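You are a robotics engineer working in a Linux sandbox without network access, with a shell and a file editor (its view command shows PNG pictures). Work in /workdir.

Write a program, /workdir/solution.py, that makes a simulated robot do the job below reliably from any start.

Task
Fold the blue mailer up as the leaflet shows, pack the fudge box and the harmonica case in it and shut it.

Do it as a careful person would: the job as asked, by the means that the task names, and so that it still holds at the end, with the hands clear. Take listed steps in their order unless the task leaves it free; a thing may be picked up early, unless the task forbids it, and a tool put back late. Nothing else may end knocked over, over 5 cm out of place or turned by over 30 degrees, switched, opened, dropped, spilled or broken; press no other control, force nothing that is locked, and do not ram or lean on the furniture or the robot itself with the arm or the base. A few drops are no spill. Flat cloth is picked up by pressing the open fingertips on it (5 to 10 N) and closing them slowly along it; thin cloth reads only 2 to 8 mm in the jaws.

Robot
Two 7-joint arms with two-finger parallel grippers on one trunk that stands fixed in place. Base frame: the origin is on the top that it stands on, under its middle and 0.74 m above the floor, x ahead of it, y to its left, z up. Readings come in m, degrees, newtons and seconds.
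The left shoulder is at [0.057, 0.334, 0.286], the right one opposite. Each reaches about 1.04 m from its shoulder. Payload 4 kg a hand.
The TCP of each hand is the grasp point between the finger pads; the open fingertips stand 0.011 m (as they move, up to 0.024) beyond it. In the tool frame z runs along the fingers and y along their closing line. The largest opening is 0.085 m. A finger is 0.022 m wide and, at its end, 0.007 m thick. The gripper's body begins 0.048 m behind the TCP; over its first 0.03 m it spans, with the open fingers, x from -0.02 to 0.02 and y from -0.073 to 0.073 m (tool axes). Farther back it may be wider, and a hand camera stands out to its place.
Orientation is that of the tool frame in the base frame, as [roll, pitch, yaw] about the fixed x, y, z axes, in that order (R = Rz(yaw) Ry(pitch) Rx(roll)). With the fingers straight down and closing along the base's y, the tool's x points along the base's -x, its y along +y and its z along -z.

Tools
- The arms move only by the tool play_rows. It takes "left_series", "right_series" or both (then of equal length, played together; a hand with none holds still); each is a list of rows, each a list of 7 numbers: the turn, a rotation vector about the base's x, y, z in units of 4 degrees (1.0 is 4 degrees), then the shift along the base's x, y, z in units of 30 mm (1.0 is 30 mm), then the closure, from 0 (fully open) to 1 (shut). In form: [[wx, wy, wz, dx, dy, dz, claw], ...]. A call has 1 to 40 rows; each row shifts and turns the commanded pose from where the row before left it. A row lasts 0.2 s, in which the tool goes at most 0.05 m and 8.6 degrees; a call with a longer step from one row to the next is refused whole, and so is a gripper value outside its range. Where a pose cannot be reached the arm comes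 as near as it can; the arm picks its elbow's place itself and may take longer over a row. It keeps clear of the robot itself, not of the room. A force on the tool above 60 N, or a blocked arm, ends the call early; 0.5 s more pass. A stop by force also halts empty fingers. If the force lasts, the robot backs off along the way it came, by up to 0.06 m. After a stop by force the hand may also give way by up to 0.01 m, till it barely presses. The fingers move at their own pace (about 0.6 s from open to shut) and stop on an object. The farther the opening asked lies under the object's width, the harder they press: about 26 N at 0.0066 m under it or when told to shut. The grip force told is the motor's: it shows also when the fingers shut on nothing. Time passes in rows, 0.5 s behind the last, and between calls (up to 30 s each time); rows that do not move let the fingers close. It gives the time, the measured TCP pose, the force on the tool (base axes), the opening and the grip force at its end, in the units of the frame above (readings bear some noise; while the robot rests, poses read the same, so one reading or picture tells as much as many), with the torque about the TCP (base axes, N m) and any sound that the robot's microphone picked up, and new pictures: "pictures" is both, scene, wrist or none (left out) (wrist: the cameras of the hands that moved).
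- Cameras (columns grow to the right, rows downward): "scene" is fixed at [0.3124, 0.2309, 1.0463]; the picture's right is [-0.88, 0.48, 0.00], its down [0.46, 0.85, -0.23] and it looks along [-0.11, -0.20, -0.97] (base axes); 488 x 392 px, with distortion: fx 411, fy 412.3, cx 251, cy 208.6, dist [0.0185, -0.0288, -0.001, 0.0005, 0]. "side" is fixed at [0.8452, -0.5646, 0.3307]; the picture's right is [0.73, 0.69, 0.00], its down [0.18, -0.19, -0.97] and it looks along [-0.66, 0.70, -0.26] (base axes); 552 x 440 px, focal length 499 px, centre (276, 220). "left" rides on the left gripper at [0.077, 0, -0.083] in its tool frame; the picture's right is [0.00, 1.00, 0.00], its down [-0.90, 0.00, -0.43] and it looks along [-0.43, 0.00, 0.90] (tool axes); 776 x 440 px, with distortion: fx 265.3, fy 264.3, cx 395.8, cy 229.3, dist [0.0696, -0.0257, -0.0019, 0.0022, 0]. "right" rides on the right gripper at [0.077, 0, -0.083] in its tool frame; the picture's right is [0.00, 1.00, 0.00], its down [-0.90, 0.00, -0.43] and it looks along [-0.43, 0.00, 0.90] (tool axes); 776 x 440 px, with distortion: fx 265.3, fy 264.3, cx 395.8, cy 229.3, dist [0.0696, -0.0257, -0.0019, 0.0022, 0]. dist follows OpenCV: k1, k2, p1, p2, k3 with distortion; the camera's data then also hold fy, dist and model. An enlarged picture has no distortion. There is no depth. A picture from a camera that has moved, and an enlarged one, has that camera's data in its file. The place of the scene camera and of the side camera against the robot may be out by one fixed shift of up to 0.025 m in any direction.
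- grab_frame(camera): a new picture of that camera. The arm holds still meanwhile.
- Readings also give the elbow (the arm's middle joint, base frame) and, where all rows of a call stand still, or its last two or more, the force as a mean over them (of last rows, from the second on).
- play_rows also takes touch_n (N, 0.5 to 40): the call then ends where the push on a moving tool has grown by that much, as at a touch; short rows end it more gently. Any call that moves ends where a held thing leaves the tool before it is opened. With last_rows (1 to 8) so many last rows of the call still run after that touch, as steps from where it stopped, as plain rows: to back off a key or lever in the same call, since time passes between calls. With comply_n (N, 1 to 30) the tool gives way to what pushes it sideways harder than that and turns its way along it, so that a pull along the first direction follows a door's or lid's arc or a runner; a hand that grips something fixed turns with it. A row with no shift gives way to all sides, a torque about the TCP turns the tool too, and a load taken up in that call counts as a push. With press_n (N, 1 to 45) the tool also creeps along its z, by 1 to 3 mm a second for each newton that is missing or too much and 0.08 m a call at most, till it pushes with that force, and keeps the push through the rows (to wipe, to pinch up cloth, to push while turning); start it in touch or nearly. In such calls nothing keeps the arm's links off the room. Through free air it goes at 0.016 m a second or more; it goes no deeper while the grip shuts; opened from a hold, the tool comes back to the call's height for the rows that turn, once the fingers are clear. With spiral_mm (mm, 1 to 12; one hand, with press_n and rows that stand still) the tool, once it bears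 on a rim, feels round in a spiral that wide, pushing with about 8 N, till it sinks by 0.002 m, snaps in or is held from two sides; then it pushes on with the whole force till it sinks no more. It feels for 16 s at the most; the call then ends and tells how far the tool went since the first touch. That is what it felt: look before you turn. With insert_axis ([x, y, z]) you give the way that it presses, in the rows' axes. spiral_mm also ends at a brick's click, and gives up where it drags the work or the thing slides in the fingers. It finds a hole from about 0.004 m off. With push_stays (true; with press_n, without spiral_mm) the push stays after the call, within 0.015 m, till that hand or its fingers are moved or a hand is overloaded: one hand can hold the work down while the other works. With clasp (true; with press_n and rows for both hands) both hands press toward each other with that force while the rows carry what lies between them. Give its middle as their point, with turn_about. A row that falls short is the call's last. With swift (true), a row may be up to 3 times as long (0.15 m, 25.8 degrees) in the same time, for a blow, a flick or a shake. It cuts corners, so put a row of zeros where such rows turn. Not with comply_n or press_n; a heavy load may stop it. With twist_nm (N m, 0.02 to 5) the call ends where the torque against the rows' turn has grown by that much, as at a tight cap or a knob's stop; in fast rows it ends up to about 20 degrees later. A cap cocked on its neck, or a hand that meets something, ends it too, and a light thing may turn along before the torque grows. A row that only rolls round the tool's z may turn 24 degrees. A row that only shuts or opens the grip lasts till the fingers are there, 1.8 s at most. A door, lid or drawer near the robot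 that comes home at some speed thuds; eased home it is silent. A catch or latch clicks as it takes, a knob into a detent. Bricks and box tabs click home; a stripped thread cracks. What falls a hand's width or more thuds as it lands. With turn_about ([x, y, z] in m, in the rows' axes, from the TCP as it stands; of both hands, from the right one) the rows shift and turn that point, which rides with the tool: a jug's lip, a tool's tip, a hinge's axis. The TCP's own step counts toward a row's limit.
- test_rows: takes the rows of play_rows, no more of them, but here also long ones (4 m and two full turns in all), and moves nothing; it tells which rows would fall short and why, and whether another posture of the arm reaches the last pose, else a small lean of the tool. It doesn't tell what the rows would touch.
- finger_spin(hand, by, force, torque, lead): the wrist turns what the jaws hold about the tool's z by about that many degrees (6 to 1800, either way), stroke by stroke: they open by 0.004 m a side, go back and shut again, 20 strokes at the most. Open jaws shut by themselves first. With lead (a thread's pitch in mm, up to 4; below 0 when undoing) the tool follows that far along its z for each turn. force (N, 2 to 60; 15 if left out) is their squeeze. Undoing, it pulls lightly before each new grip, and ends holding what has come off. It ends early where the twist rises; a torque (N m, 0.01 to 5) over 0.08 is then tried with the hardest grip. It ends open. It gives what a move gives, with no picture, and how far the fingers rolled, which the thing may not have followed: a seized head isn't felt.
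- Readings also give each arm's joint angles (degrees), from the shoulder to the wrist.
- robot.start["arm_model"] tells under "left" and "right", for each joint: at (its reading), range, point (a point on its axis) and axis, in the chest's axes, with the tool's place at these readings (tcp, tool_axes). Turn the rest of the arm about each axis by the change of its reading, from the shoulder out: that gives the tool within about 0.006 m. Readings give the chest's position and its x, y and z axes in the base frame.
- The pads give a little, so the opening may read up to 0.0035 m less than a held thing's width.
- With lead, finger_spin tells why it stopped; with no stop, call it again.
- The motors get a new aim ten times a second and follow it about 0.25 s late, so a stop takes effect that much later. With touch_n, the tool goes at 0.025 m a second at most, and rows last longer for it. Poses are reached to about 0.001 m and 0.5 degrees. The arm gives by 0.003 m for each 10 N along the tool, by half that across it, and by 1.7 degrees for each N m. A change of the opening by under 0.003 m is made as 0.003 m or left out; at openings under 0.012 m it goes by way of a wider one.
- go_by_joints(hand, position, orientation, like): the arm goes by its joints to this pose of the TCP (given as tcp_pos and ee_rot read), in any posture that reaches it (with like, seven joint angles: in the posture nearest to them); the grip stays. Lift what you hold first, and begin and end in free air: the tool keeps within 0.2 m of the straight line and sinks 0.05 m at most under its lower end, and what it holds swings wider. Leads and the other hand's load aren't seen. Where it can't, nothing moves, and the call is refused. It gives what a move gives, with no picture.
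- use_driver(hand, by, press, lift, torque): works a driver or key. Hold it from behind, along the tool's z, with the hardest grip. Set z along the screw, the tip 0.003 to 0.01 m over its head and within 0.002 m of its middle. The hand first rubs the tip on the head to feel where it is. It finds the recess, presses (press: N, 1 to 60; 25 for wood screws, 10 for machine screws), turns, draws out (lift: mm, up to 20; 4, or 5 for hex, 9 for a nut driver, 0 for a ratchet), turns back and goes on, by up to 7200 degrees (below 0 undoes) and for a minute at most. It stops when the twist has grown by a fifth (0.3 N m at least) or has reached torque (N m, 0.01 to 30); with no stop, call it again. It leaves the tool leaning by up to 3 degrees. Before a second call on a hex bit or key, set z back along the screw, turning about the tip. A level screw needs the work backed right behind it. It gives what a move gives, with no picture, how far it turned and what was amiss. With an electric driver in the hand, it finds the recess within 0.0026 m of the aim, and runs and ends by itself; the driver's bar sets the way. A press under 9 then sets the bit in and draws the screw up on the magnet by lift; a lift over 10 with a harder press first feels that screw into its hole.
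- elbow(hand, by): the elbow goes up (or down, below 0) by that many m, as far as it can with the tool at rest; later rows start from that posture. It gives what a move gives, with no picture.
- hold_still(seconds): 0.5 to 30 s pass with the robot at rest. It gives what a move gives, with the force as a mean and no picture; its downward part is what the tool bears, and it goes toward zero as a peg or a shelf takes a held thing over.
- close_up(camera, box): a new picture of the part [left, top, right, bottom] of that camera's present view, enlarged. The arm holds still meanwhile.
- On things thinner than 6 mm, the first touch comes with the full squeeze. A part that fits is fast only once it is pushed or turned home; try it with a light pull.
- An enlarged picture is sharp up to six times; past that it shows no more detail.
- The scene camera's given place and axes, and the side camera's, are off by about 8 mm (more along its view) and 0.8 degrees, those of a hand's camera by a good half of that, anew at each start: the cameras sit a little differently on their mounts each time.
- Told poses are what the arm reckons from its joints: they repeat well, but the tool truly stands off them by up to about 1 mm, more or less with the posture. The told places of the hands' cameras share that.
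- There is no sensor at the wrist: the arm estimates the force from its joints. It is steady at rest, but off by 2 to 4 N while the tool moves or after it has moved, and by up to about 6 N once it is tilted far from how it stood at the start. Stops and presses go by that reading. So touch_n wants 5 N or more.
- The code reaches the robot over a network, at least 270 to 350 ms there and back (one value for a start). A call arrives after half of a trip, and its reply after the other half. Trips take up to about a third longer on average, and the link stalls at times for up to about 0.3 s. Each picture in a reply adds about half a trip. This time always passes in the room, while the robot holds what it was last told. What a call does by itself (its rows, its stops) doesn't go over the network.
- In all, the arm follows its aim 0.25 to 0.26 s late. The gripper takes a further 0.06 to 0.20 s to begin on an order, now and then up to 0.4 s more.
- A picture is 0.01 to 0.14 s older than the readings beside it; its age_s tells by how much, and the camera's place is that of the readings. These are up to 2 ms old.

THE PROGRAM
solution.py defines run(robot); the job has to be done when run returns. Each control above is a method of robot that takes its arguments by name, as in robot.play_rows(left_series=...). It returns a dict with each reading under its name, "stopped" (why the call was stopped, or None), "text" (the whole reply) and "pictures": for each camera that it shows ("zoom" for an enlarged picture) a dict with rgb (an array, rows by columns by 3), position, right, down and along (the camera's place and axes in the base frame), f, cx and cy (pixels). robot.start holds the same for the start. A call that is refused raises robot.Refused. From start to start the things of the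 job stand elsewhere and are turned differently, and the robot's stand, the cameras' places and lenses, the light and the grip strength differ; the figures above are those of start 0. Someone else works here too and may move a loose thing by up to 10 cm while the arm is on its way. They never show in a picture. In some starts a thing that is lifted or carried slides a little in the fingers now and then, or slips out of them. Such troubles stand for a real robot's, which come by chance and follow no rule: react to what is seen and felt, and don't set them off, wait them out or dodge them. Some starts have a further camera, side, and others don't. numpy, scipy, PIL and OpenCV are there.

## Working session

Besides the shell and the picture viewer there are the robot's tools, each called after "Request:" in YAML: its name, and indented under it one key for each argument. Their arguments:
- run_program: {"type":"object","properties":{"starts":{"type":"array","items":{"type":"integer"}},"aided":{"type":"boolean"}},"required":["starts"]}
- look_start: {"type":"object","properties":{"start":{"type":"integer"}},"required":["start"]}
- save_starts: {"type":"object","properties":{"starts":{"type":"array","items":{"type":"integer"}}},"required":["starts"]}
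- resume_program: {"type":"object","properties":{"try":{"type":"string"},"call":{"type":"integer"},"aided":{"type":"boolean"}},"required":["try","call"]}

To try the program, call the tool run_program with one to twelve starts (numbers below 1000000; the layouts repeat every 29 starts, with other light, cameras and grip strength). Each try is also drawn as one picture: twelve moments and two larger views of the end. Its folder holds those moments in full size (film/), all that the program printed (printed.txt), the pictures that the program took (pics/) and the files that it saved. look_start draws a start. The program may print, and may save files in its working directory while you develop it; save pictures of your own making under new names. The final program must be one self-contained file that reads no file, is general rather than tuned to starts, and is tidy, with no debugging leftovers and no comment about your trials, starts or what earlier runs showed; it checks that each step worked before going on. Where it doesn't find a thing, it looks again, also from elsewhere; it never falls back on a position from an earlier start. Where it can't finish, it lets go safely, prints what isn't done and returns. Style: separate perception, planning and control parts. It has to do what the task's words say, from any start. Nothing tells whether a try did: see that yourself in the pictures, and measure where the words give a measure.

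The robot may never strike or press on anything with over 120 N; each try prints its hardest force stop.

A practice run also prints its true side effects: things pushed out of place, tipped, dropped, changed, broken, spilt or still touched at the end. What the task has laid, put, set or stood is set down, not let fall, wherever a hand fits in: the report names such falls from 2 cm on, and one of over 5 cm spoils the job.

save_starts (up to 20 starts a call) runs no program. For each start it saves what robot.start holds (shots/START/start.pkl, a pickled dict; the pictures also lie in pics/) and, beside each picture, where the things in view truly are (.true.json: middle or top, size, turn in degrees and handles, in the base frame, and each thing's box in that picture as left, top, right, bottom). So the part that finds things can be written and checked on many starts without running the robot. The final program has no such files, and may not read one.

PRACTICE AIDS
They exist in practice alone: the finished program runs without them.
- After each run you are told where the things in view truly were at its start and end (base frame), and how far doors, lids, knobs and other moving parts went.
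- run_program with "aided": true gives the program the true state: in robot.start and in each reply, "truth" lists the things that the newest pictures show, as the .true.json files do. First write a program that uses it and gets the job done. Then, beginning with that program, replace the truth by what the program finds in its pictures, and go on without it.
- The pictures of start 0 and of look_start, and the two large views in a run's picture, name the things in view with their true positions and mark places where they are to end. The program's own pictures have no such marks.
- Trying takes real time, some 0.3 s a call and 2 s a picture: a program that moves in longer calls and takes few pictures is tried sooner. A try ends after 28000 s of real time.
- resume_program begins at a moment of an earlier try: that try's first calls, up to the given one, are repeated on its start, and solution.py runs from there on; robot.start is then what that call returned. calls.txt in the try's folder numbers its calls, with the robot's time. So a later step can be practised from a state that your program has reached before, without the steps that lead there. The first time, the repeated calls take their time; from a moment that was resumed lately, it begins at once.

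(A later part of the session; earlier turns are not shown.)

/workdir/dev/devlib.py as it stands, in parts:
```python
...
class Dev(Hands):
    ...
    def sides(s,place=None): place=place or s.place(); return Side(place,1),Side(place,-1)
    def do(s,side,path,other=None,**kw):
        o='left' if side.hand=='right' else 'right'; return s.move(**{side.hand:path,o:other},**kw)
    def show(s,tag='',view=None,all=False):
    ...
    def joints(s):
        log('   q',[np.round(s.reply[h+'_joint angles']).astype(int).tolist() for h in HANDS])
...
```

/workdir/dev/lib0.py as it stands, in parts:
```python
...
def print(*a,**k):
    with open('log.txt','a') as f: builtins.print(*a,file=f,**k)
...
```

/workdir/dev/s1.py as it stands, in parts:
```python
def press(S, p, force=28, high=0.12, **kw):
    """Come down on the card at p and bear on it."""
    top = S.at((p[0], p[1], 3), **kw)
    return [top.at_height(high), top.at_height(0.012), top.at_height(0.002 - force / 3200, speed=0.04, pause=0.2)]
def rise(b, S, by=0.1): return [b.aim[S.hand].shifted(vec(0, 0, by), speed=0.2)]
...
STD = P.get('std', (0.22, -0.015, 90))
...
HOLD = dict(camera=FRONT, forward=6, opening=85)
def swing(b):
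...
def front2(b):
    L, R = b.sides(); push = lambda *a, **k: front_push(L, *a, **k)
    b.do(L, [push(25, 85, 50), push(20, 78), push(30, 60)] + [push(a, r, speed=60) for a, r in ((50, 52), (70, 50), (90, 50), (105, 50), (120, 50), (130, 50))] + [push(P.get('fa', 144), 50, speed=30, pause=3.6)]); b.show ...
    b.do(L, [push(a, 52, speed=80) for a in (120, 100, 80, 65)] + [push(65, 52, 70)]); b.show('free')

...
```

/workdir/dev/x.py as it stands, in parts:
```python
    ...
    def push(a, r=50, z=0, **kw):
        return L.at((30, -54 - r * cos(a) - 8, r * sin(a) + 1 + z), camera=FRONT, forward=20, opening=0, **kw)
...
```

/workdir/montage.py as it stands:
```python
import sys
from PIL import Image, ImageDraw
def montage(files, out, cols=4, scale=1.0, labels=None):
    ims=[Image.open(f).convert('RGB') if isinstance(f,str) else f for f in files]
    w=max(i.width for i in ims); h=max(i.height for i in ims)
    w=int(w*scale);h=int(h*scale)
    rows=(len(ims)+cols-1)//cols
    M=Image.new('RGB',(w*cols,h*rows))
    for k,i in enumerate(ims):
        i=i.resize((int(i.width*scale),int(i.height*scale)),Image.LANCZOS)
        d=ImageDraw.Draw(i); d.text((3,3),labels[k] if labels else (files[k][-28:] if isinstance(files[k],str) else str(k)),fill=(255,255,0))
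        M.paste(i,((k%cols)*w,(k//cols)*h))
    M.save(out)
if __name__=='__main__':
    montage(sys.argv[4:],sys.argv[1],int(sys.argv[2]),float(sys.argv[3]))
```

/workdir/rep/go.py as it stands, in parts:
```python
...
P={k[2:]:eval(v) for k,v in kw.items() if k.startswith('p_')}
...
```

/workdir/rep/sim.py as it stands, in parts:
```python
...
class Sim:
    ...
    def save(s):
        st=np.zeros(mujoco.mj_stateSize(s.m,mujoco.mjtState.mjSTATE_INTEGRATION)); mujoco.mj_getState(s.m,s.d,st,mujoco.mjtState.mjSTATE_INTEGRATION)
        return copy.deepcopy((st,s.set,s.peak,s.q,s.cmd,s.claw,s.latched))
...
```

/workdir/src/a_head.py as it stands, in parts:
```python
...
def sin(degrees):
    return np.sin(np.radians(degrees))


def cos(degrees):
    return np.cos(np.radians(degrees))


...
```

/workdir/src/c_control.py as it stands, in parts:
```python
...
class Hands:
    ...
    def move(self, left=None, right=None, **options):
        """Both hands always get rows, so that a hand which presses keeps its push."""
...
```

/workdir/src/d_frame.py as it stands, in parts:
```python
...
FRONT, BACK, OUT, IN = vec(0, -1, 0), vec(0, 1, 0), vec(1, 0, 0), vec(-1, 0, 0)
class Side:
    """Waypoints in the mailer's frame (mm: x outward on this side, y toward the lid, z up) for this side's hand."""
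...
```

```bash
cd /workdir && cat dev/devlib.py dev/s1.py real.sh last.sh && cat rep/go.py
```

```text
# ---- development harness
import builtins
from PIL import Image
np.set_printoptions(precision=4, suppress=True, linewidth=200)
def log(*a):
    with open('log.txt','a') as f: builtins.print(*a,file=f)
class Dev(Hands):
    def __init__(s,robot):
        Hands.__init__(s,robot); s.truth={}; s.seen=[]; s.n=0; s.sim=type(robot).__name__=='Sim'; s.shots=[]; s.heard(robot.start); s.prev={}
    def heard(s,r):
        s.n+=1; t=r.get('truth')
        if t:
            t=t['things'] if isinstance(t,dict) else t
            for x in t: s.truth[x['name'].replace('blue mailer ','')]=x
            s.seen=[x['name'].replace('blue mailer ','') for x in t]
        ex=[l for l in r.get('text','').split('\n') if l and not l.startswith(('time:','left_','right_','chest ','left joints','right joints','stopped in','stops so far'))]
        if ex and s.n>1 and 'left_tcp_pos' in r: log('   TXT',' / '.join(ex)[:300])
        if r.get('stopped'): log('   STOP',r['stopped'][:90])
    def place(s):
        m=s.truth['blue mailer']; return (m['centre'][0],m['centre'][1],m['yaw'])
    def sides(s,place=None): place=place or s.place(); return Side(place,1),Side(place,-1)
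    def do(s,side,path,other=None,**kw):
        o='left' if side.hand=='right' else 'right'; return s.move(**{side.hand:path,o:other},**kw)
    def show(s,tag='',view=None,all=False):
        if not s.sim:
            if view: s.snap(tag,half=(view[2] if isinstance(view,tuple) and len(view)>2 else 0.36)*0.45)
            else: s.heard(s.robot.grab_frame(camera='side'))
        m=s.truth['blue mailer']; ab=lambda n:''.join(w[0] for w in n.split()).upper() if ' ' in n else n
        A={ab(n):s.truth[n]['now'] for n in sorted(s.seen) if 'now' in s.truth[n]}
        ch={k:v for k,v in A.items() if abs(v-s.prev.get(k,0))>1.4 or (all and abs(v)>1.4)}; s.prev.update(ch)
        F=' '.join(h[0]+str(np.round(s.force(h)).astype(int).tolist()).replace(' ','') for h in HANDS)
        log(f"{tag} t={s.reply['time']:.0f} M={','.join(str(round(x*1000)) for x in m['centre'])}/{m['yaw']:.0f}/{m.get('tilt')} "+' '.join(f'{k}={v:.0f}' for k,v in ch.items()),F)
        if s.sim:
            r=s.robot
            log('      ',' '.join(f'{k}={v:.0f}' for k,v in r.touch.items()),'| !',' '.join(f'{k}={v:.0f}' for k,v in r.warn.items())); r.reset_log()
            for v in ([view] if isinstance(view,tuple) else view or []): s.shots.append((tag,r.draw(*v)))
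    def snap(s,tag,cam='side',half=0.17,at=(0,0,70)):
        if not hasattr(s,'cams'): s.cams={}
        if cam not in s.cams: s.cams[cam]=s.robot.grab_frame(camera=cam)['pictures'][cam]
        p=s.cams[cam]; d=Side(s.place(),1).point(at)-p['position']; z=d@p['along']; u=p['cx']+p['f']*(d@p['right'])/z; v=p['cy']+p['f']*(d@p['down'])/z; h=p['f']*half/z
        H,W=p['rgb'].shape[:2]; box=[int(max(0,u-h)),int(max(0,v-h*0.8)),int(min(W,u+h)),int(min(H,v+h*0.8))]
        r=s.robot.close_up(camera=cam,box=box); s.heard(r); s.shots.append(0); Image.fromarray(r['pictures']['zoom']['rgb']).save(f'z{len(s.shots):02d}_{tag}.png'.replace(' ','_'))
    def joints(s):
        log('   q',[np.round(s.reply[h+'_joint angles']).astype(int).tolist() for h in HANDS])
P=globals().get('P',{})
def park(b):
    """Both hands to a known posture."""
    L,R=Side((0.24,0,90),1),Side((0.24,0,90),-1)
    for S in (L,R):
        q=b.reply[S.hand+'_joint angles']; goal=S.at((200,-90,200),camera=IN,opening=85)
        if abs(q[2])>100 or abs(q[0])>90: b.go_by_joints(S.hand,goal,[20,15,-10,110,5,55,20])
    b.move(left=[L.at((170,-80,190),camera=FRONT,opening=85)],right=[R.at((170,-80,190),camera=FRONT,opening=85)]); b.joints()


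def press(S, p, force=28, high=0.12, **kw):
    """Come down on the card at p and bear on it."""
    top = S.at((p[0], p[1], 3), **kw)
    return [top.at_height(high), top.at_height(0.012), top.at_height(0.002 - force / 3200, speed=0.04, pause=0.2)]
def rise(b, S, by=0.1): return [b.aim[S.hand].shifted(vec(0, 0, by), speed=0.2)]
def compass(a): return vec(cos(a), sin(a), 0)



STD = P.get('std', (0.22, -0.015, 90))
def front_push(L, a, r=50, z=0, **kw):
    return L.at((30, -54 - r * cos(a) - 8, r * sin(a) + 1 + z), camera=FRONT, forward=20, opening=0, **kw)
def front(b):
    L, R = b.sides()
    def edge(a, r, z=0, **kw):
        return L.at((40, -54 - r * cos(a), r * sin(a) + z), camera=OUT, forward=6, opening=55, finger=FRONT, **kw)
    push = lambda *a, **k: front_push(L, *a, **k)
    b.move(left=[L.at((200, -130, 150), camera=compass(-45), opening=55)], right=press(R, (0, 38), camera=BACK, forward=-12, opening=85, force=32))
    b.move(left=[edge(0, 72, 60), edge(0, 72, 12)])
    b.do(L, [edge(0, 72, -2.5, speed=30), edge(0, 57, -2.5, speed=20)] + [edge(a, 57, z, speed=40) for a, z in ((5, -2.5), (15, -2), (30, -2), (50, -2))]); b.show('45')
    b.do(L, [edge(35, 62), edge(25, 80), edge(25, 80, 50), push(20, 85, 50), push(9, 80), push(9, 68)])
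    b.do(L, [push(a, r, speed=50) for a, r in ((20, 58), (35, 54), (50, 52), (70, 50), (90, 50), (105, 50), (120, 50), (130, 50))]); b.show('over')
    b.do(L, [push(a, 52, speed=80) for a in (100, 75, 50)] + [push(50, 52, 70)]); b.show('free')

HOLD = dict(camera=FRONT, forward=6, opening=85)
def swing(b):
    L, R = b.sides()
    def pinch(S, z, opening, t=0, a=0, r=108, **kw):
        return S.at((45, 54 - r * cos(a) - z * sin(t), r * sin(a) + z * cos(t) + 1.5), camera=OUT, forward=t, opening=opening, **kw)
    b.move(left=[pinch(L, 100, 45, 25), pinch(L, 38, 45, 25, speed=80), pinch(L, 38, 20, 25, speed=40), pinch(L, 38, 0, 25, speed=20, pause=0.6), pinch(L, 38, 0, 8)]); b.show('pinch')
    G, H = Side((0.26, STD[1], 90), 1), Side((0.26, STD[1], 90), -1)
    b.move(right=rise(b, R, 0.03))
    b.move(left=[pinch(G, 38, 0, 8, speed=60)], right=[H.at((60, 104, 40), camera=BACK, forward=-6, opening=85)]); b.show('carried')
    b.move(right=press(H, (60, 104), camera=BACK, forward=-6, opening=85, force=30, high=0.03))
    b.move(left=[pinch(G, 38, 0, t, a, r, speed=80) for a, t, r in ((10, 5, 108), (20, 0, 108), (30, 0, 108), (45, 0, 107), (60, 0, 106), (75, 0, 105), (86, 0, 104))]); b.show('swing', (70, 15, .5)); b.joints()
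    b.move(right=[H.at((60, 108, 30), camera=BACK, forward=-6, opening=85), H.at((85, 108, 195), camera=BACK, forward=0, opening=85), H.at((200, -20, 200), camera=IN, opening=85)]); b.show('hands off')
    b.move(left=[pinch(G, 38, 0, t, a, r, speed=60) for a, t, r in ((100, -3, 104), (115, -6, 105), (128, -10, 106))] + [pinch(G, 38, 0, -12, P.get('sa', 142), 107, speed=30, pause=3.6)]); b.show('over', (80, 10, .5)); b.joints()
    b.move(left=[pinch(G, 38, 0, t, a, speed=100) for a, t in ((125, -8), (105, -4), (85, 0), (65, 0))]); b.show('65', (80, 10, .5))
    G, H = Side(STD, 1), Side(STD, -1)
    b.move(left=[pinch(G, 38, 0, t, a, speed=100) for a, t in ((45, 0), (25, 0), (10, 0))] + [pinch(G, 38, 0, 10, speed=50)]); b.show('down')
    b.move(right=[H.at((140, -10, 160), camera=FRONT, opening=85)] + press(H, (80, 22), force=30, **HOLD))
    b.move(left=[pinch(G, 38, 0, 30), pinch(G, 38, 50, 40, speed=20), pinch(G, 100, 50, 40)]); b.show('let go', (70, 15, .5))

def front2(b):
    L, R = b.sides(); push = lambda *a, **k: front_push(L, *a, **k)
    b.do(L, [push(25, 85, 50), push(20, 78), push(30, 60)] + [push(a, r, speed=60) for a, r in ((50, 52), (70, 50), (90, 50), (105, 50), (120, 50), (130, 50))] + [push(P.get('fa', 144), 50, speed=30, pause=3.6)]); b.show('over', (70, 15, .5))
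    b.do(L, [push(a, 52, speed=80) for a in (120, 100, 80, 65)] + [push(65, 52, 70)]); b.show('free')

def ears(b, S):
    def back(f, d=36, z=18, lean=30, **kw):
        return S.at((85 + d * cos(f) + 10 * sin(f), 57 - d * sin(f) + 10 * cos(f), z), camera=OUT, forward=lean, opening=0, **kw)
    def front(f, d=36, z=18, lean=8, **kw):
        return S.at((85 + d * cos(f) + 10 * sin(f), -57 + d * sin(f) - 10 * cos(f), z), camera=OUT, forward=lean, opening=0, **kw)
    b.do(S, [S.at((165, -60, 120), camera=compass(-40), forward=15), S.at((160, 30, 60), camera=OUT, forward=30), S.at((158, 88, 18), camera=OUT, forward=35), S.at((121, 88, 18), camera=OUT, forward=35, speed=60)]); b.show('behind', (90, 10, .4)); b.joints()
    b.do(S, [back(f, lean=le, speed=50) for f, le in ((0, 35), (20, 32), (45, 25))]); b.show('45', (70, 25, .4))
    b.do(S, [back(f, lean=le, speed=50) for f, le in ((70, 20), (95, 15), (120, 15))] + [back(150, lean=15, speed=40, pause=3)]); b.show('over', (40, 40, .4))
    b.do(S, [back(f, lean=15, speed=80) for f in (125, 100, 70)] + [S.at((135, 15, 30), camera=OUT, forward=15), S.at((150, -30, 75), camera=OUT, forward=12)]); b.show('free')
    b.do(S, [S.at((130, -88, 75), camera=OUT, forward=10), S.at((121, -85, 18), camera=OUT, forward=10)] + [front(f, speed=60) for f in (0, 20, 45, 70, 95, 120)] + [front(150, speed=40, pause=3)]); b.show('over', (40, 40, .4))
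    b.do(S, [front(f, speed=80) for f in (125, 100, 70)] + [S.at((130, -25, 30), camera=OUT, forward=12), S.at((130, -25, 110), camera=OUT, forward=12)]); b.show('free', (40, 40, .4))
def ears1(b): ears(b, b.sides()[0])
def ears2(b):
    L, R = b.sides()
    b.move(left=[L.at((100, -10, 120), **HOLD)] + press(L, (84, 5), force=30, **HOLD))
    b.move(right=rise(b, R, 0.11)); b.show('swapped')
    ears(b, R)
#!/bin/bash
# real.sh stepsfile fn1,fn2 : builds solution.py
cd /workdir; cat src/[a-e]*.py dev/devlib.py $1 > solution.py
cat >> solution.py <<F


def run(robot):
    b=Dev(robot); b.heard(robot.grab_frame(camera='scene')); b.show('start')
    for f in "$2".split(','): globals()[f](b); log('== done',f,'calls',b.n)
F
python3 -m py_compile solution.py && date
#!/bin/bash
cd /workdir; date; d=$(ls -d runs/* | tail -1); echo $d; cut -c1-${1:-200} $d/log.txt
"""python3 go.py expfile [load=name] [save=name] [k=v ...]: runs src + experiment on the replica."""
import sys,os,glob,pickle,time
sys.path[:0]=['/workdir/rep','/workdir']; os.chdir('/workdir/rep')
from sim import Sim
from montage import montage
from PIL import Image
kw=dict(a.split('=',1) for a in sys.argv[2:]); load=kw.pop('load',None); save=kw.pop('save',None); fn=kw.pop('fn','run'); cols=int(kw.pop('cols',3))
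P={k[2:]:eval(v) for k,v in kw.items() if k.startswith('p_')}
s=Sim(**{k:eval(v) for k,v in kw.items() if not k.startswith('p_')})
st=pickle.load(open(load+'.pkl','rb')) if load else None
if st: s.load(st[0])
g={'P':P}; exec(compile(''.join(open(f).read() for f in sorted(glob.glob('/workdir/src/[a-e]*.py'))+['/workdir/dev/devlib.py','/workdir/'+sys.argv[1]]),'prog','exec'),g)
g['log']=print; t=time.time(); b=g['Dev'](s)
if st:
    for h in ('left','right'): b.aim[h]=g['Pose'](*s.cmd[h],st[1][h])
    b.prev={k:v for k,v in st[2].items()}
try:
    for f in fn.split(','): g[f](b)
finally:
    if b.shots: montage([Image.fromarray(i) for _,i in b.shots],'/workdir/v/a.png',cols,1.0,[t for t,_ in b.shots])
if save: pickle.dump((s.save(),{h:b.aim[h].opening for h in b.aim},b.prev),open(save+'.pkl','wb'))
print('wall %.0fs'%(time.time()-t))
```

View /workdir/start0/pics/000_scene.png

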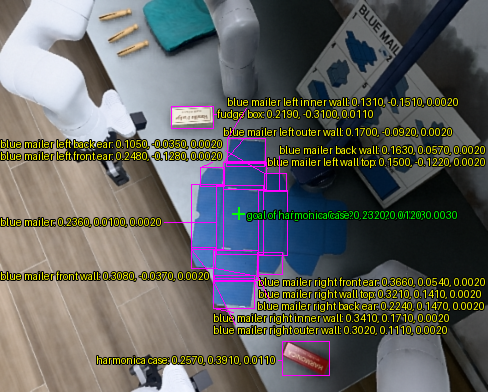

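View /workdir/v/a.png

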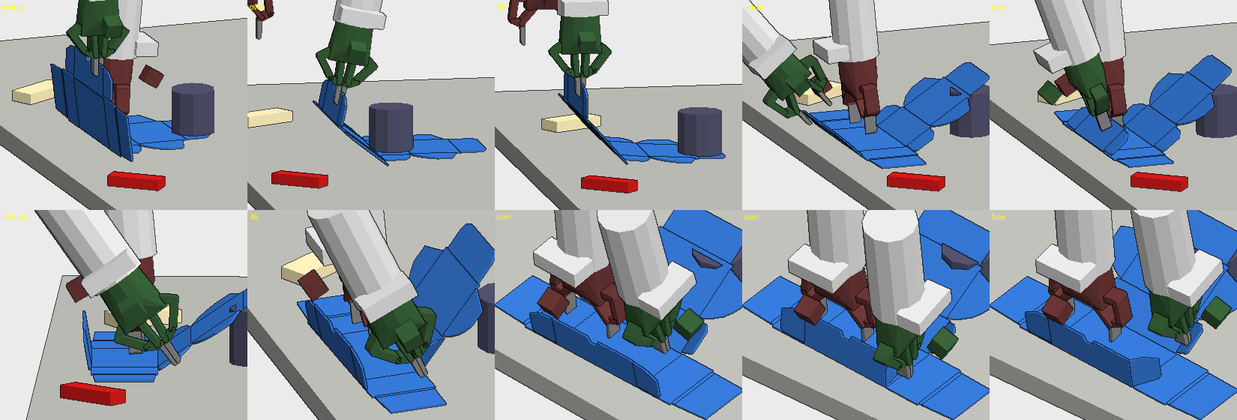

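```bash
cd /workdir && python3 - <<'E'
s=open('dev/s1.py').read()
a=s.index("def swing(b):"); e=s.index("def front2(b):")
new='''def swing(b):
    L, R = b.sides()
    def pinch(S, z, opening, t=0, a=0, r=108, **kw):
        return S.at((45, 54 - r * cos(a) - z * sin(t), r * sin(a) + z * cos(t) + 1.5), camera=OUT, forward=t, opening=opening, **kw)
    b.move(left=[pinch(L, 100, 45, 25), pinch(L, 38, 45, 25, speed=80), pinch(L, 38, 20, 25, speed=40), pinch(L, 38, 0, 25, speed=20, pause=0.6), pinch(L, 38, 0, 8)]); b.show('pinch')
    G, H = Side(STD, 1), Side(STD, -1)
    hold = dict(camera=BACK, forward=-6, opening=85)
    b.move(right=rise(b, R, 0.03))
    b.move(left=[pinch(G, 38, 0, 8, speed=60)], right=[H.at((60, 104, 40), **hold)]); b.show('carried')
    b.move(right=press(H, (60, 104), force=30, high=0.03, **hold))
    b.move(left=[pinch(G, 38, 0, t, a, speed=80) for a, t in ((10, 5), (20, 0), (30, 0), (45, 0), (60, 0), (75, 0), (86, 0))] + [pinch(G, 38, 0, 0, P.get('sa', 99), speed=40, pause=3.6)]); b.show('swing', (70, 15, .5)); b.joints()
    b.move(left=[pinch(G, 38, 0, 0, a, speed=80) for a in (85, 70, 55)])
    b.move(right=[H.at((60, 108, 30), **hold), H.at((85, 108, 150), camera=BACK, forward=0, opening=85), H.at((200, 0, 180), camera=IN, forward=15, opening=85)]); b.show('hands off')
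    b.move(left=[pinch(G, 38, 0, t, a, speed=100) for a, t in ((40, 0), (25, 0), (10, 0))] + [pinch(G, 38, 0, 10, speed=50)]); b.show('down')
    b.move(right=press(H, (190, 5), force=35, camera=FRONT, forward=15, opening=30))
    b.move(left=[pinch(G, 38, 0, 30), pinch(G, 38, 50, 40, speed=20), pinch(G, 100, 50, 40)]); b.show('let go', (70, 15, .5))

def back(b):
    L, R = b.sides()
    def at(a, r, off=8, X=30, z=0, lean=0, **kw):
        return L.at((X, 54 + r * cos(a) + off, r * sin(a) + 1.5 + z), camera=IN, forward=lean, opening=0, **kw)
    b.move(left=[L.at((40, -40, 270), camera=FRONT, forward=10), L.at((40, 100, 270), camera=IN), L.at((40, 215, 230), camera=IN), L.at((40, 215, 150), camera=IN)]); b.show('behind', (90, 5, .6)); b.joints()
    b.move(left=[at(a, r, speed=80) for a, r in ((50, 205), (60, 205), (75, 203), (90, 200))]); b.show('90', (90, 5, .6))
    b.move(left=[at(a, r, speed=80) for a, r in ((102, 190), (112, 160), (122, 120), (130, 90))]); b.show('130', (90, 5, .6))
    b.move(left=[at(P.get('ba', 144), 60, speed=40, pause=3.6)]); b.show('over', (90, 5, .6))
    b.move(left=[at(a, r, speed=80) for a, r in ((130, 90), (122, 120), (112, 160), (100, 195), (85, 205), (72, 205))] + [at(72, 205, z=70)]); b.show('free', (90, 5, .6))

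'''
s=s[:a]+new+s[e:]
s=s.replace("(0.22, -0.015, 90))","(0.26, -0.015, 90))")
open('dev/s1.py','w').write(s)
E
python3 rep/go.py dev/s1.py fn=park,front save=k1 pose=0.217,-0.021,88 && python3 rep/go.py dev/s1.py fn=swing load=k1 save=k2 && python3 rep/go.py dev/s1.py fn=back load=k2 save=k3 cols=5
```

```text
   q [[2, 10, -34, 119, 7, 53, -39], [2, 10, -34, 119, 7, 53, -39]]
45 t=15 M=216,-21,2/88/0 FW=43 l[12,0,6] r[-4,1,28]
       r:pad+>base=15 r:pad->base=15 l:pad+>table=18 l:pad+>FW=22 | ! hand-post=10
over t=23 M=216,-21,2/88/0 FW=129 l[6,0,1] r[-2,0,27]
       r:pad+>base=14 r:pad->base=14 l:pad+>FW=18 l:pad->FW=5 | ! hand-post=10
free t=25 M=216,-22,2/88/0 FW=66 l[0,0,0] r[-2,0,28]
       r:pad+>base=14 r:pad->base=14 l:pad+>FW=4 l:pad->FW=3 | ! hand-post=11
wall 6s
pinch t=31 M=217,-22,2/88/0 FW=82 l[1,0,-1] r[-1,0,27]
       r:pad+>base=23 r:pad->base=22 l:pad+>FW=26 l:pad->FW=26 | ! hand-post=11
carried t=33 M=260,-15,2/90/0  l[1,0,1] r[0,0,0]
       r:pad+>base=14 r:pad->base=14 l:pad+>FW=27 l:pad->FW=28 | ! hand-post=15
swing t=43 M=198,-16,55/90/97 BW=97 FW=-7 l[3,-3,2] r[-1,0,27]
       l:pad+>FW=33 l:pad->FW=28 r:pad+>BW=19 r:pad->LBE=14 | ! wrist-fore=29
   q [[56, 14, -12, 120, 4, 47, -161], [42, 48, -48, 140, 88, 40, 15]]
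hands off t=49 M=237,-16,46/90/55 BW=54 FW=35 l[0,0,0] r[0,0,0]
       l:pad+>FW=30 l:pad->FW=29 r:pad+>BW=15 r:pad->LBE=13 | ! 
down t=52 M=260,-16,2/90/0 BW=46 FW=79 l[0,0,2] r[0,0,0]
       l:pad+>FW=30 l:pad->FW=27 | ! 
let go t=59 M=259,-16,2/90/0 FW=25 l[0,0,0] r[1,0,32]
       l:pad+>FW=30 l:pad->FW=28 r:pad+>LIW=17 r:pad->LIW=20 | ! 
wall 6s
behind t=65 M=259,-16,2/90/0 BW=48 l[0,0,0] r[0,0,32]
       r:pad+>LIW=17 r:pad->LIW=20 | ! 
   q [[43, 22, -64, 121, 26, 51, -31], [5, 40, -25, 132, 21, 26, -47]]
90 t=69 M=259,-15,2/90/0 BW=84 lid=8 tuck=2 l[-1,0,1] r[0,-1,38]
       r:pad+>LIW=17 r:pad->LIW=20 l:pad->tuck=2 | ! 
130 t=72 M=259,-15,2/90/0 BW=127 FW=23 LLW=-19 lid=4 l[-2,0,8] r[1,0,34]
       l:pad->tuck=2 r:pad+>LIW=17 r:pad->LIW=22 l:heel->tuck=3 l:knuckle->tuck=7 l:pad->lid=8 r:drv->LLW=3 | ! 
over t=77 M=260,-15,2/90/0 BW=138 FW=25 LBE=-2 LLW=-31 lid=-8 RBE=-2 l[-2,2,19] r[1,0,34]
       l:pad->lid=11 r:drv->LLW=3 r:pad+>LIW=17 r:pad->LIW=32 l:pad->BW=16 | ! 
free t=82 M=265,-15,2/88/0 BW=75 FW=24 LLW=-17 lid=1 l[0,0,0] r[1,0,32]
       l:pad->BW=15 r:drv->LLW=3 r:pad+>LIW=20 r:pad->LIW=20 l:pad->lid=5 l:drv->tuck=1 l:knuckle->tuck=1 l:heel->tuck=1 l:pad->tuck=1 | ! 
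wall 6s
```

View /workdir/v/a.png

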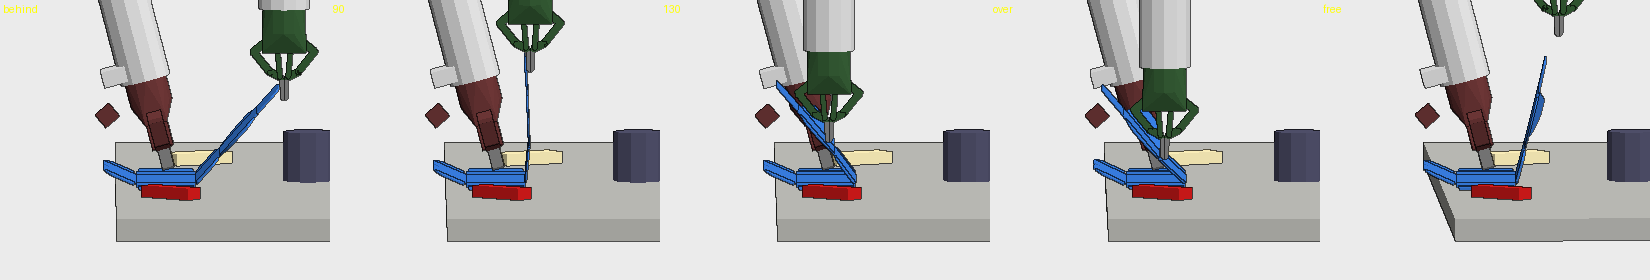

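```bash
cd /workdir && python3 - <<'E'
s=open('dev/s1.py').read()
a=s.index("def back(b):"); e=s.index("def front2(b):")
new='''def back(b):
    L, R = b.sides()
    def at(a, r, X=30, z=0, lean=0, **kw):
        return L.at((X, 54 + r * cos(a) + 12 * sin(a), r * sin(a) + 1.5 + z), camera=FRONT, forward=lean, opening=0, **kw)
    b.move(left=[L.at((40, -40, 270), camera=FRONT, forward=10), L.at((40, 100, 270), camera=FRONT), L.at((40, 225, 240), camera=FRONT), L.at((40, 225, 150), camera=FRONT)]); b.show('behind', (90, 5, .6)); b.joints()
    b.move(left=[at(a, r, speed=80) for a, r in ((48, 205), (60, 203), (75, 200), (90, 197))]); b.show('90', (90, 5, .6))
    b.move(left=[at(a, r, speed=80) for a, r in ((105, 197), (120, 195), (135, 190))]); b.show('135', (90, 5, .6))
    b.move(left=[at(P.get('ba', 150), 170, speed=60, pause=3.6)]); b.show('over', (90, 5, .6))
    b.move(left=[at(a, r, speed=100) for a, r in ((135, 190), (120, 197), (100, 200), (85, 205), (72, 205))] + [at(72, 205, z=70)]); b.show('free', (90, 5, .6))

'''
s=s[:a]+new+s[e:]
s=s.replace("press(H, (190, 5), force=35, camera=FRONT, forward=15, opening=30)","press(H, (202, 5), force=35, camera=FRONT, forward=15, opening=0)")
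s=s.replace("""    b.do(L, [push(25, 85, 50), push(20, 78), push(30, 60)] + [push(a, r, speed=60) for a, r in ((50, 52),""","""    b.move(left=[L.at((40, 100, 270), camera=FRONT), L.at((80, -100, 270), camera=FRONT, forward=15), L.at((120, -140, 150), camera=FRONT, forward=20)], right=rise(b, R, 0.12))
    b.move(right=[R.at((140, -10, 130), **HOLD)] + press(R, (80, 22), force=30, **HOLD))
    b.do(L, [push(20, 85, 50), push(9, 80), push(9, 68)] + [push(a, r, speed=60) for a, r in ((20, 58), (35, 54), (50, 52),""")
open('dev/s1.py','w').write(s)
E
python3 rep/go.py dev/s1.py fn=swing,back,front2 load=k1 save=k3 cols=5; ./real.sh dev/s1.py park,front,swing,back,front2
```

```text
pinch t=31 M=217,-22,2/88/0 FW=82 l[1,0,-1] r[-1,0,27]
       r:pad+>base=23 r:pad->base=22 l:pad+>FW=26 l:pad->FW=26 | ! hand-post=11
carried t=33 M=260,-15,2/90/0  l[1,0,1] r[0,0,0]
       r:pad+>base=14 r:pad->base=14 l:pad+>FW=27 l:pad->FW=28 | ! hand-post=15
swing t=43 M=198,-16,55/90/97 BW=97 FW=-7 l[3,-3,2] r[-1,0,27]
       l:pad+>FW=33 l:pad->FW=28 r:pad+>BW=19 r:pad->LBE=14 | ! wrist-fore=29
   q [[56, 14, -12, 120, 4, 47, -161], [42, 48, -48, 140, 88, 40, 15]]
hands off t=49 M=237,-16,46/90/55 BW=54 FW=35 l[0,0,0] r[0,0,0]
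       l:pad+>FW=30 l:pad->FW=29 r:pad+>BW=15 r:pad->LBE=13 | ! 
down t=52 M=260,-16,2/90/0 BW=46 FW=79 l[0,0,2] r[0,0,0]
       l:pad+>FW=30 l:pad->FW=27 | ! 
let go t=59 M=259,-16,2/90/0 FW=25 l[0,0,0] r[1,0,33]
       l:pad+>FW=30 l:pad->FW=27 r:pad+>LIW=25 r:pad->LIW=21 | ! 
behind t=64 M=259,-16,2/90/0 BW=51 FW=22 l[0,0,0] r[1,0,33]
       r:pad+>LIW=27 r:pad->LIW=23 | ! 
   q [[51, 18, -54, 121, 20, 49, -117], [3, 39, -25, 133, 22, 26, -46]]
90 t=67 M=260,-16,2/90/0 BW=84 lid=8 tuck=2 l[-1,0,1] r[0,0,36]
       r:pad+>LIW=23 r:pad->LIW=22 l:pad+>tuck=2 l:pad->tuck=0 | ! 
135 t=71 M=263,-16,2/89/0 BW=127 lid=13 l[0,0,2] r[1,0,34]
       l:pad+>tuck=2 r:pad+>LIW=23 r:pad->LIW=22 l:pad->tuck=0 | ! 
over t=76 M=265,-16,2/88/0 BW=136 FW=19 lid=23 l[1,0,2] r[1,0,37]
       l:pad+>tuck=2 r:pad+>LIW=24 r:pad->LIW=21 l:pad->tuck=1 | ! 
free t=80 M=266,-16,2/88/0 BW=77 lid=9 l[0,0,0] r[1,0,34]
       l:pad+>tuck=2 l:pad->tuck=1 r:pad+>LIW=24 r:pad->LIW=21 | ! 
over t=97 M=262,-16,2/89/0 BW=73 FW=137 LFE=-1 LIW=2 LWT=2 RBE=-2 RFE=-3 RLW=-1 RWT=2 l[7,1,7] r[-2,0,23]
       r:pad+>LIW=22 r:pad->LIW=12 r:pad->base=16 r:pad+>LOW=17 l:pad+>FW=9 l:pad->FW=5 | ! hand-hand=16
free t=99 M=263,-16,2/89/0 FW=80 RFE=-2 l[0,0,0] r[-2,0,25]
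       r:pad->base=16 l:pad+>FW=9 l:pad->FW=3 r:pad+>LOW=14 | ! hand-hand=15
wall 15s
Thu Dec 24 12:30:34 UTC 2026
```

Request:
run_program:
  starts: [12]
  aided: true

```text
start 12: the program ran to its end; ended at 112 s after 46 calls; force stops 0; side effects: gift box is still touched; gift box flap is still touched; gift box left side is still touched; picture: runs/030_start12/film.png
truly, at the start (base frame, m): blue mailer middle [0.217, -0.021, 0.002], turned 88.0 degrees; fudge box middle [0.185, -0.355, 0.011], turned 39.0 degrees; blue mailer inside top [0.213, -0.021, 0.003], turned 88.0 degrees; harmonica case middle [0.286, 0.326, 0.011], turned 147.0 degrees; blue mailer left front ear middle [0.299, -0.132, 0.002], turned to -0.0 degrees (shut 90.0, open 0.0); blue mailer right front ear middle [0.305, 0.085, 0.002], turned to -0.0 degrees (shut 90.0, open 0.0); blue mailer left inner wall middle [0.212, -0.213, 0.002], turned to 0.0 degrees (shut 90.0, open 0.0); blue mailer left wall top middle [0.213, -0.178, 0.002], turned to 0.0 degrees (shut 90.0, open 0.0); blue mailer right inner wall middle [0.223, 0.171, 0.002], turned to 0.0 degrees (shut 90.0, open 0.0); blue mailer right wall top middle [0.222, 0.136, 0.002], turned to 0.0 degrees (shut 90.0, open 0.0); blue mailer right outer wall middle [0.221, 0.1, 0.002], turned to -0.0 degrees (shut 90.0, open 0.0); blue mailer front wall middle [0.303, -0.024, 0.002], turned to 0.0 degrees (shut 90.0, open 0.0); blue mailer left outer wall middle [0.214, -0.142, 0.002], turned to -0.0 degrees (shut 90.0, open 0.0); blue mailer right back ear middle [0.135, 0.09, 0.002], turned to 0.0 degrees (shut 90.0, open 0.0); blue mailer left back ear middle [0.129, -0.127, 0.002], turned to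 0.0 degrees (shut 90.0, open 0.0)
truly, at the end (base frame, m): blue mailer middle [0.261, -0.016, 0.002], turned 90.0 degrees; fudge box middle [0.185, -0.355, 0.011], turned 39.0 degrees; blue mailer inside top [0.257, -0.016, 0.003], turned 90.0 degrees; harmonica case middle [0.286, 0.326, 0.011], turned 147.0 degrees; blue mailer left outer wall middle [0.261, -0.137, 0.001], turned to -0.0 degrees (shut 90.0, open 0.0); blue mailer left back ear middle [0.176, -0.125, 0.006], turned to -0.1 degrees (shut 90.0, open 0.0); blue mailer left wall top middle [0.261, -0.173, 0.002], turned to 0.5 degrees (shut 90.0, open 0.0); blue mailer left front ear middle [0.32, -0.125, 0.032], turned to -0.8 degrees (shut 90.0, open 0.0); blue mailer back wall middle [0.175, -0.016, 0.006], turned to 8.5 degrees (shut 90.0, open 0.0); blue mailer front wall middle [0.32, -0.016, 0.033], turned to 81.3 degrees (shut 90.0, open 0.0); blue mailer left inner wall middle [0.261, -0.208, 0.002], turned to 0.5 degrees (shut 90.0, open 0.0); blue mailer right front ear middle [0.32, 0.093, 0.032], turned to -0.8 degrees (shut 90.0, open 0.0); blue mailer left lid wing middle [0.091, -0.117, 0.017], turned to 0.3 degrees (shut 90.0, open 0.0); blue mailer lid middle [0.091, -0.016, 0.017], turned to -2.3 degrees (shut 90.0, open 0.0); blue mailer right outer wall middle [0.261, 0.105, 0.002], turned to 0.0 degrees (shut 90.0, open 0.0); blue mailer right back ear middle [0.176, 0.093, 0.006], turned to 0.1 degrees (shut 90.0, open 0.0)
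truly, parts that move: blue mailer left front ear turns from 90 (shut) to 0 (open) degrees: -0 at the start, -12.2 to -0 on the way, -0.8 at the end; blue mailer right front ear turns from 90 (shut) to 0 (open) degrees: -0 at the start, -12.2 to -0 on the way, -0.8 at the end; blue mailer left inner wall turns from 90 (shut) to 0 (open) degrees: 0 at the start, 0 to 0.6 on the way, 0.5 at the end; blue mailer left wall top turns from 90 (shut) to 0 (open) degrees: 0 at the start, -0.6 to 0.5 on the way, 0.5 at the end; blue mailer right inner wall turns from 90 (shut) to 0 (open) degrees: 0 at the start, 0 to 0 on the way, -0 at the end; blue mailer right wall top turns from 90 (shut) to 0 (open) degrees: 0 at the start, 0 to 0 on the way, -0 at the end; blue mailer right outer wall turns from 90 (shut) to 0 (open) degrees: -0 at the start, -0 to 0.8 on the way, 0 at the end; blue mailer front wall turns from 90 (shut) to 0 (open) degrees: 0 at the start, -1.3 to 140.8 on the way, 81.3 at the end
```

```bash
cd /workdir && ./last.sh && python3 montage.py v/a.png 5 0.4 runs/030_start12/z*.png && cat runs/030_start12/calls.txt | cut -c1-120 | head -50
```

```text
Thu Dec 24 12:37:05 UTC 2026
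runs/030_start12
start t=0 M=217,-21,2/88/0  l[0,0,0] r[0,0,0]
   q [[21, 8, -12, 120, 2, 52, -34], [-6, 12, -43, 119, 10, 53, -44]]
== done park calls 4
45 t=19 M=217,-21,2/89/0 FW=43 l[10,1,2] r[0,-3,30]
over t=27 M=216,-20,2/89/0 FW=128 l[6,0,2] r[0,-3,30]
free t=30 M=216,-20,2/89/0 FW=66 l[1,0,0] r[0,-3,30]
== done front calls 13
pinch t=36 M=216,-20,2/89/0 FW=82 l[1,1,1] r[0,-3,30]
carried t=40 M=261,-16,2/90/0  l[-2,-1,3] r[1,2,-2]
swing t=50 M=202,-15,56/91/94 BW=93 FW=-1 l[10,4,4] r[0,-1,33]
   q [[77, 13, 13, 120, -2, 47, -154], [37, 52, -59, 140, 86, 49, 16]]
hands off t=57 M=238,-16,45/90/54 BW=53 FW=37 l[-1,0,-1] r[-1,2,-1]
down t=60 M=261,-16,2/90/0 BW=9 FW=80 l[0,0,4] r[-1,2,-2]
let go t=67 M=261,-16,2/90/0 FW=33 l[3,-1,0] r[-1,2,34]
== done swing calls 29
behind t=73 M=261,-16,2/90/0 lid=-3 l[0,-1,0] r[-1,2,34]
   q [[64, 14, -35, 122, 11, 47, -106], [-2, 39, -32, 133, 28, 30, -53]]
90 t=77 M=261,-16,2/90/0  l[0,-1,-1] r[-1,2,34]
135 t=81 M=261,-16,2/90/0  l[0,-1,-1] r[-1,2,34]
over t=87 M=261,-16,2/90/0  l[0,-1,-1] r[-1,2,34]
free t=92 M=261,-16,2/90/0  l[1,-1,-2] r[-1,2,35]
== done back calls 39
over t=108 M=261,-16,2/90/0 FW=141 LFE=-12 RFE=-12 l[7,0,7] r[-1,1,28]
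free t=112 M=261,-16,2/90/0 FW=81 LFE=-1 RFE=-1 l[2,-1,0] r[-2,1,28]
== done front2 calls 46
1 0.2 s grab_frame
2 0.6 s grab_frame
3 5.9 s play_rows
4 12.5 s play_rows
5 14.9 s play_rows
6 18.7 s play_rows
7 19.0 s grab_frame
8 23.5 s play_rows
9 27.3 s play_rows
10 27.6 s grab_frame
11 30.2 s play_rows
12 30.5 s grab_frame
13 36.4 s play_rows
14 36.7 s grab_frame
15 37.9 s play_rows
16 39.5 s play_rows
17 39.8 s grab_frame
18 41.9 s play_rows
19 49.9 s play_rows
20 50.2 s grab_frame
21 50.6 s close_up
22 52.9 s play_rows
23 56.9 s play_rows
24 57.1 s grab_frame
25 59.9 s play_rows
26 60.2 s grab_frame
27 64.7 s play_rows
28 67.1 s play_rows
29 67.4 s close_up
30 73.2 s play_rows
31 73.4 s close_up
32 77.1 s play_rows
33 77.4 s close_up
34 80.8 s play_rows
35 81.1 s close_up
36 86.8 s play_rows
37 87.0 s close_up
38 91.8 s play_rows
39 92.1 s close_up
40 95.4 s play_rows
41 98.4 s play_rows
42 107.2 s play_rows
43 108.3 s play_rows
44 108.6 s close_up
45 111.5 s play_rows
46 111.8 s grab_frame
```

View /workdir/v/a.png

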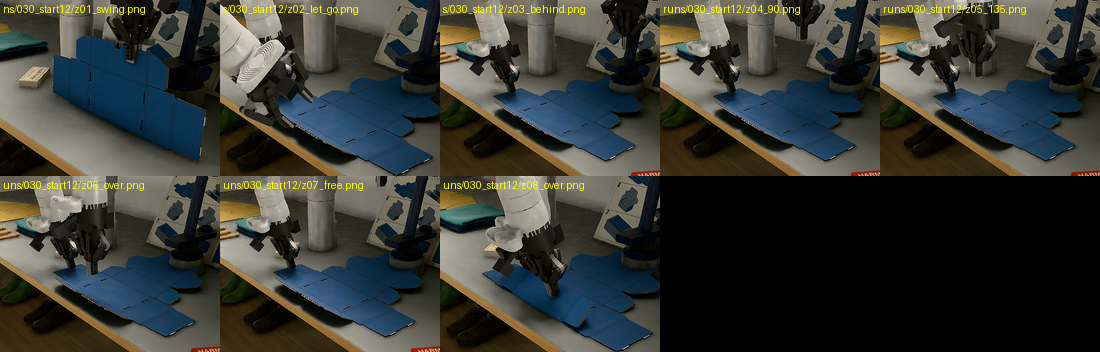

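```bash
cd /workdir && ls runs/030_start12 runs/030_start12/film && python3 -c "
from PIL import Image
a=Image.open('runs/030_start12/z07_free.png'); print(a.size)
a.resize((a.width*2,a.height*2),Image.LANCZOS).save('v/a.png')"
```

```text
runs/030_start12:
calls.txt
film
film.png
log.txt
pics
printed.txt
solution.py
z01_swing.png
z02_let_go.png
z03_behind.png
z04_90.png
z05_135.png
z06_over.png
z07_free.png
z08_over.png

runs/030_start12/film:
00_0s.png
01_6s.png
02_13s.png
03_27s.png
04_36s.png
05_50s.png
06_57s.png
07_73s.png
08_81s.png
09_92s.png
10_98s.png
11_112s.png
(552, 440)
```

View /workdir/v/a.png

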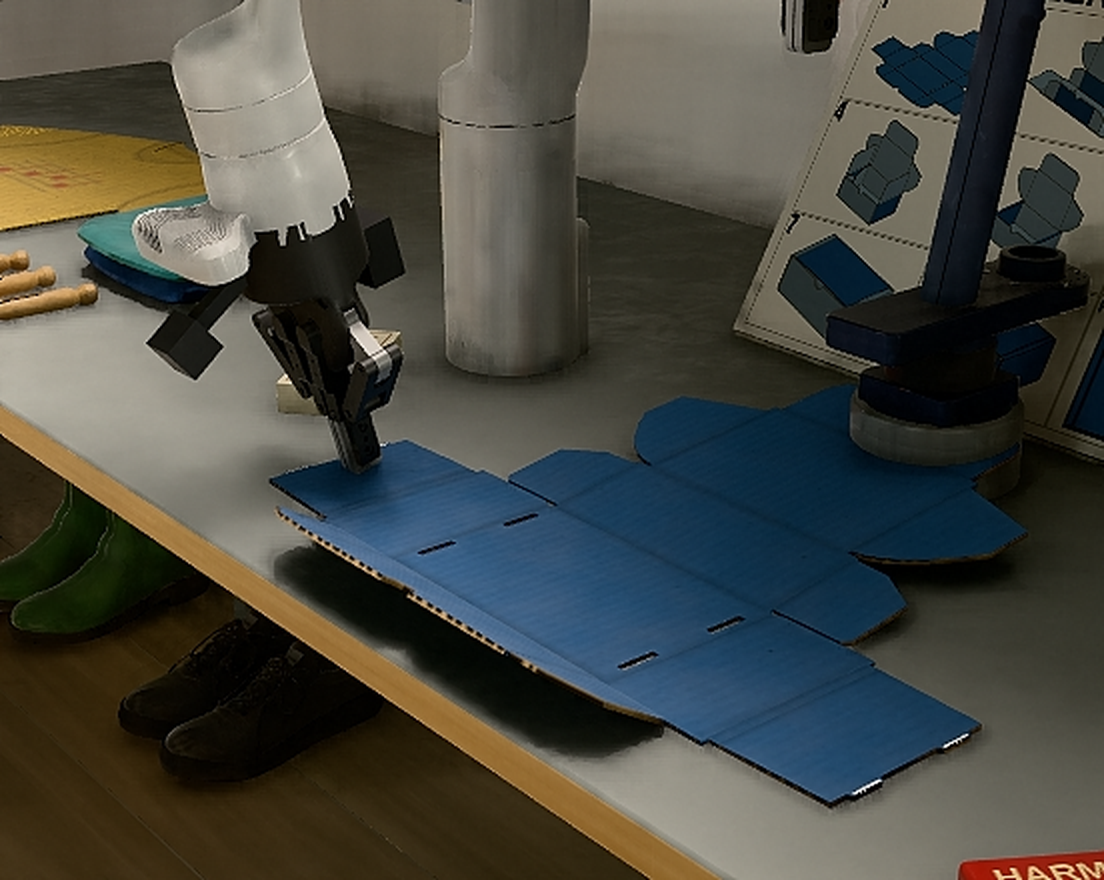

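View /workdir/runs/030_start12/film.png

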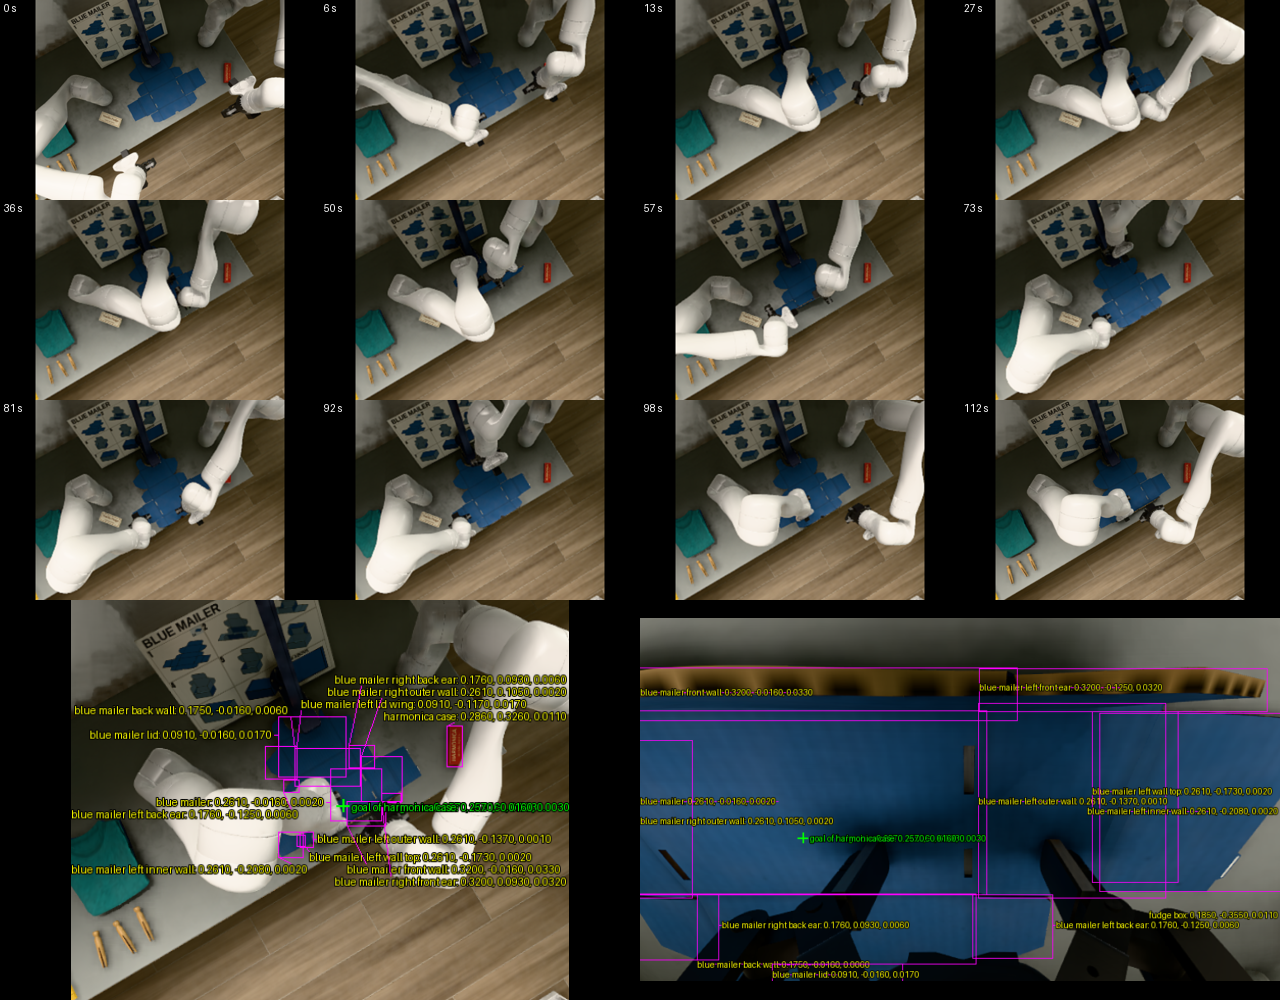

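```bash
cd /workdir && cat >> dev/s1.py <<'E'

def pinch(S, z, opening, t=0, a=0, r=108, **kw):
    return S.at((45, 54 - r * cos(a) - z * sin(t), r * sin(a) + z * cos(t) + 1.5), camera=OUT, forward=t, opening=opening, **kw)
def lower(b):
    b.aim['left'].opening = 0
    S = lambda x: Side((x, STD[1], 90), 1); G, H = Side(STD, 1), Side(STD, -1)
    b.move(left=[pinch(S(0.35), 38, 0, 0, 55, speed=80)]); b.show('out', (70, 15, .6))
    b.move(left=[pinch(S(0.35), 38, 0, 0, a, speed=80) for a in (40, 25, 10)]); b.show('10', (70, 15, .6))
    b.move(left=[pinch(G, 38, 0, 0, 8, speed=80), pinch(G, 38, 0, 10, speed=50)]); b.show('down', (70, 15, .6))
    b.move(right=press(H, (202, 5), force=35, camera=FRONT, forward=15, opening=0))
    b.move(left=[pinch(G, 38, 0, 30), pinch(G, 38, 50, 40, speed=20), pinch(G, 100, 50, 40)]); b.show('let go', (70, 15, .5))
E
./real.sh dev/s1.py lower,back
```

```text
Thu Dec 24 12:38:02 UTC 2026
```

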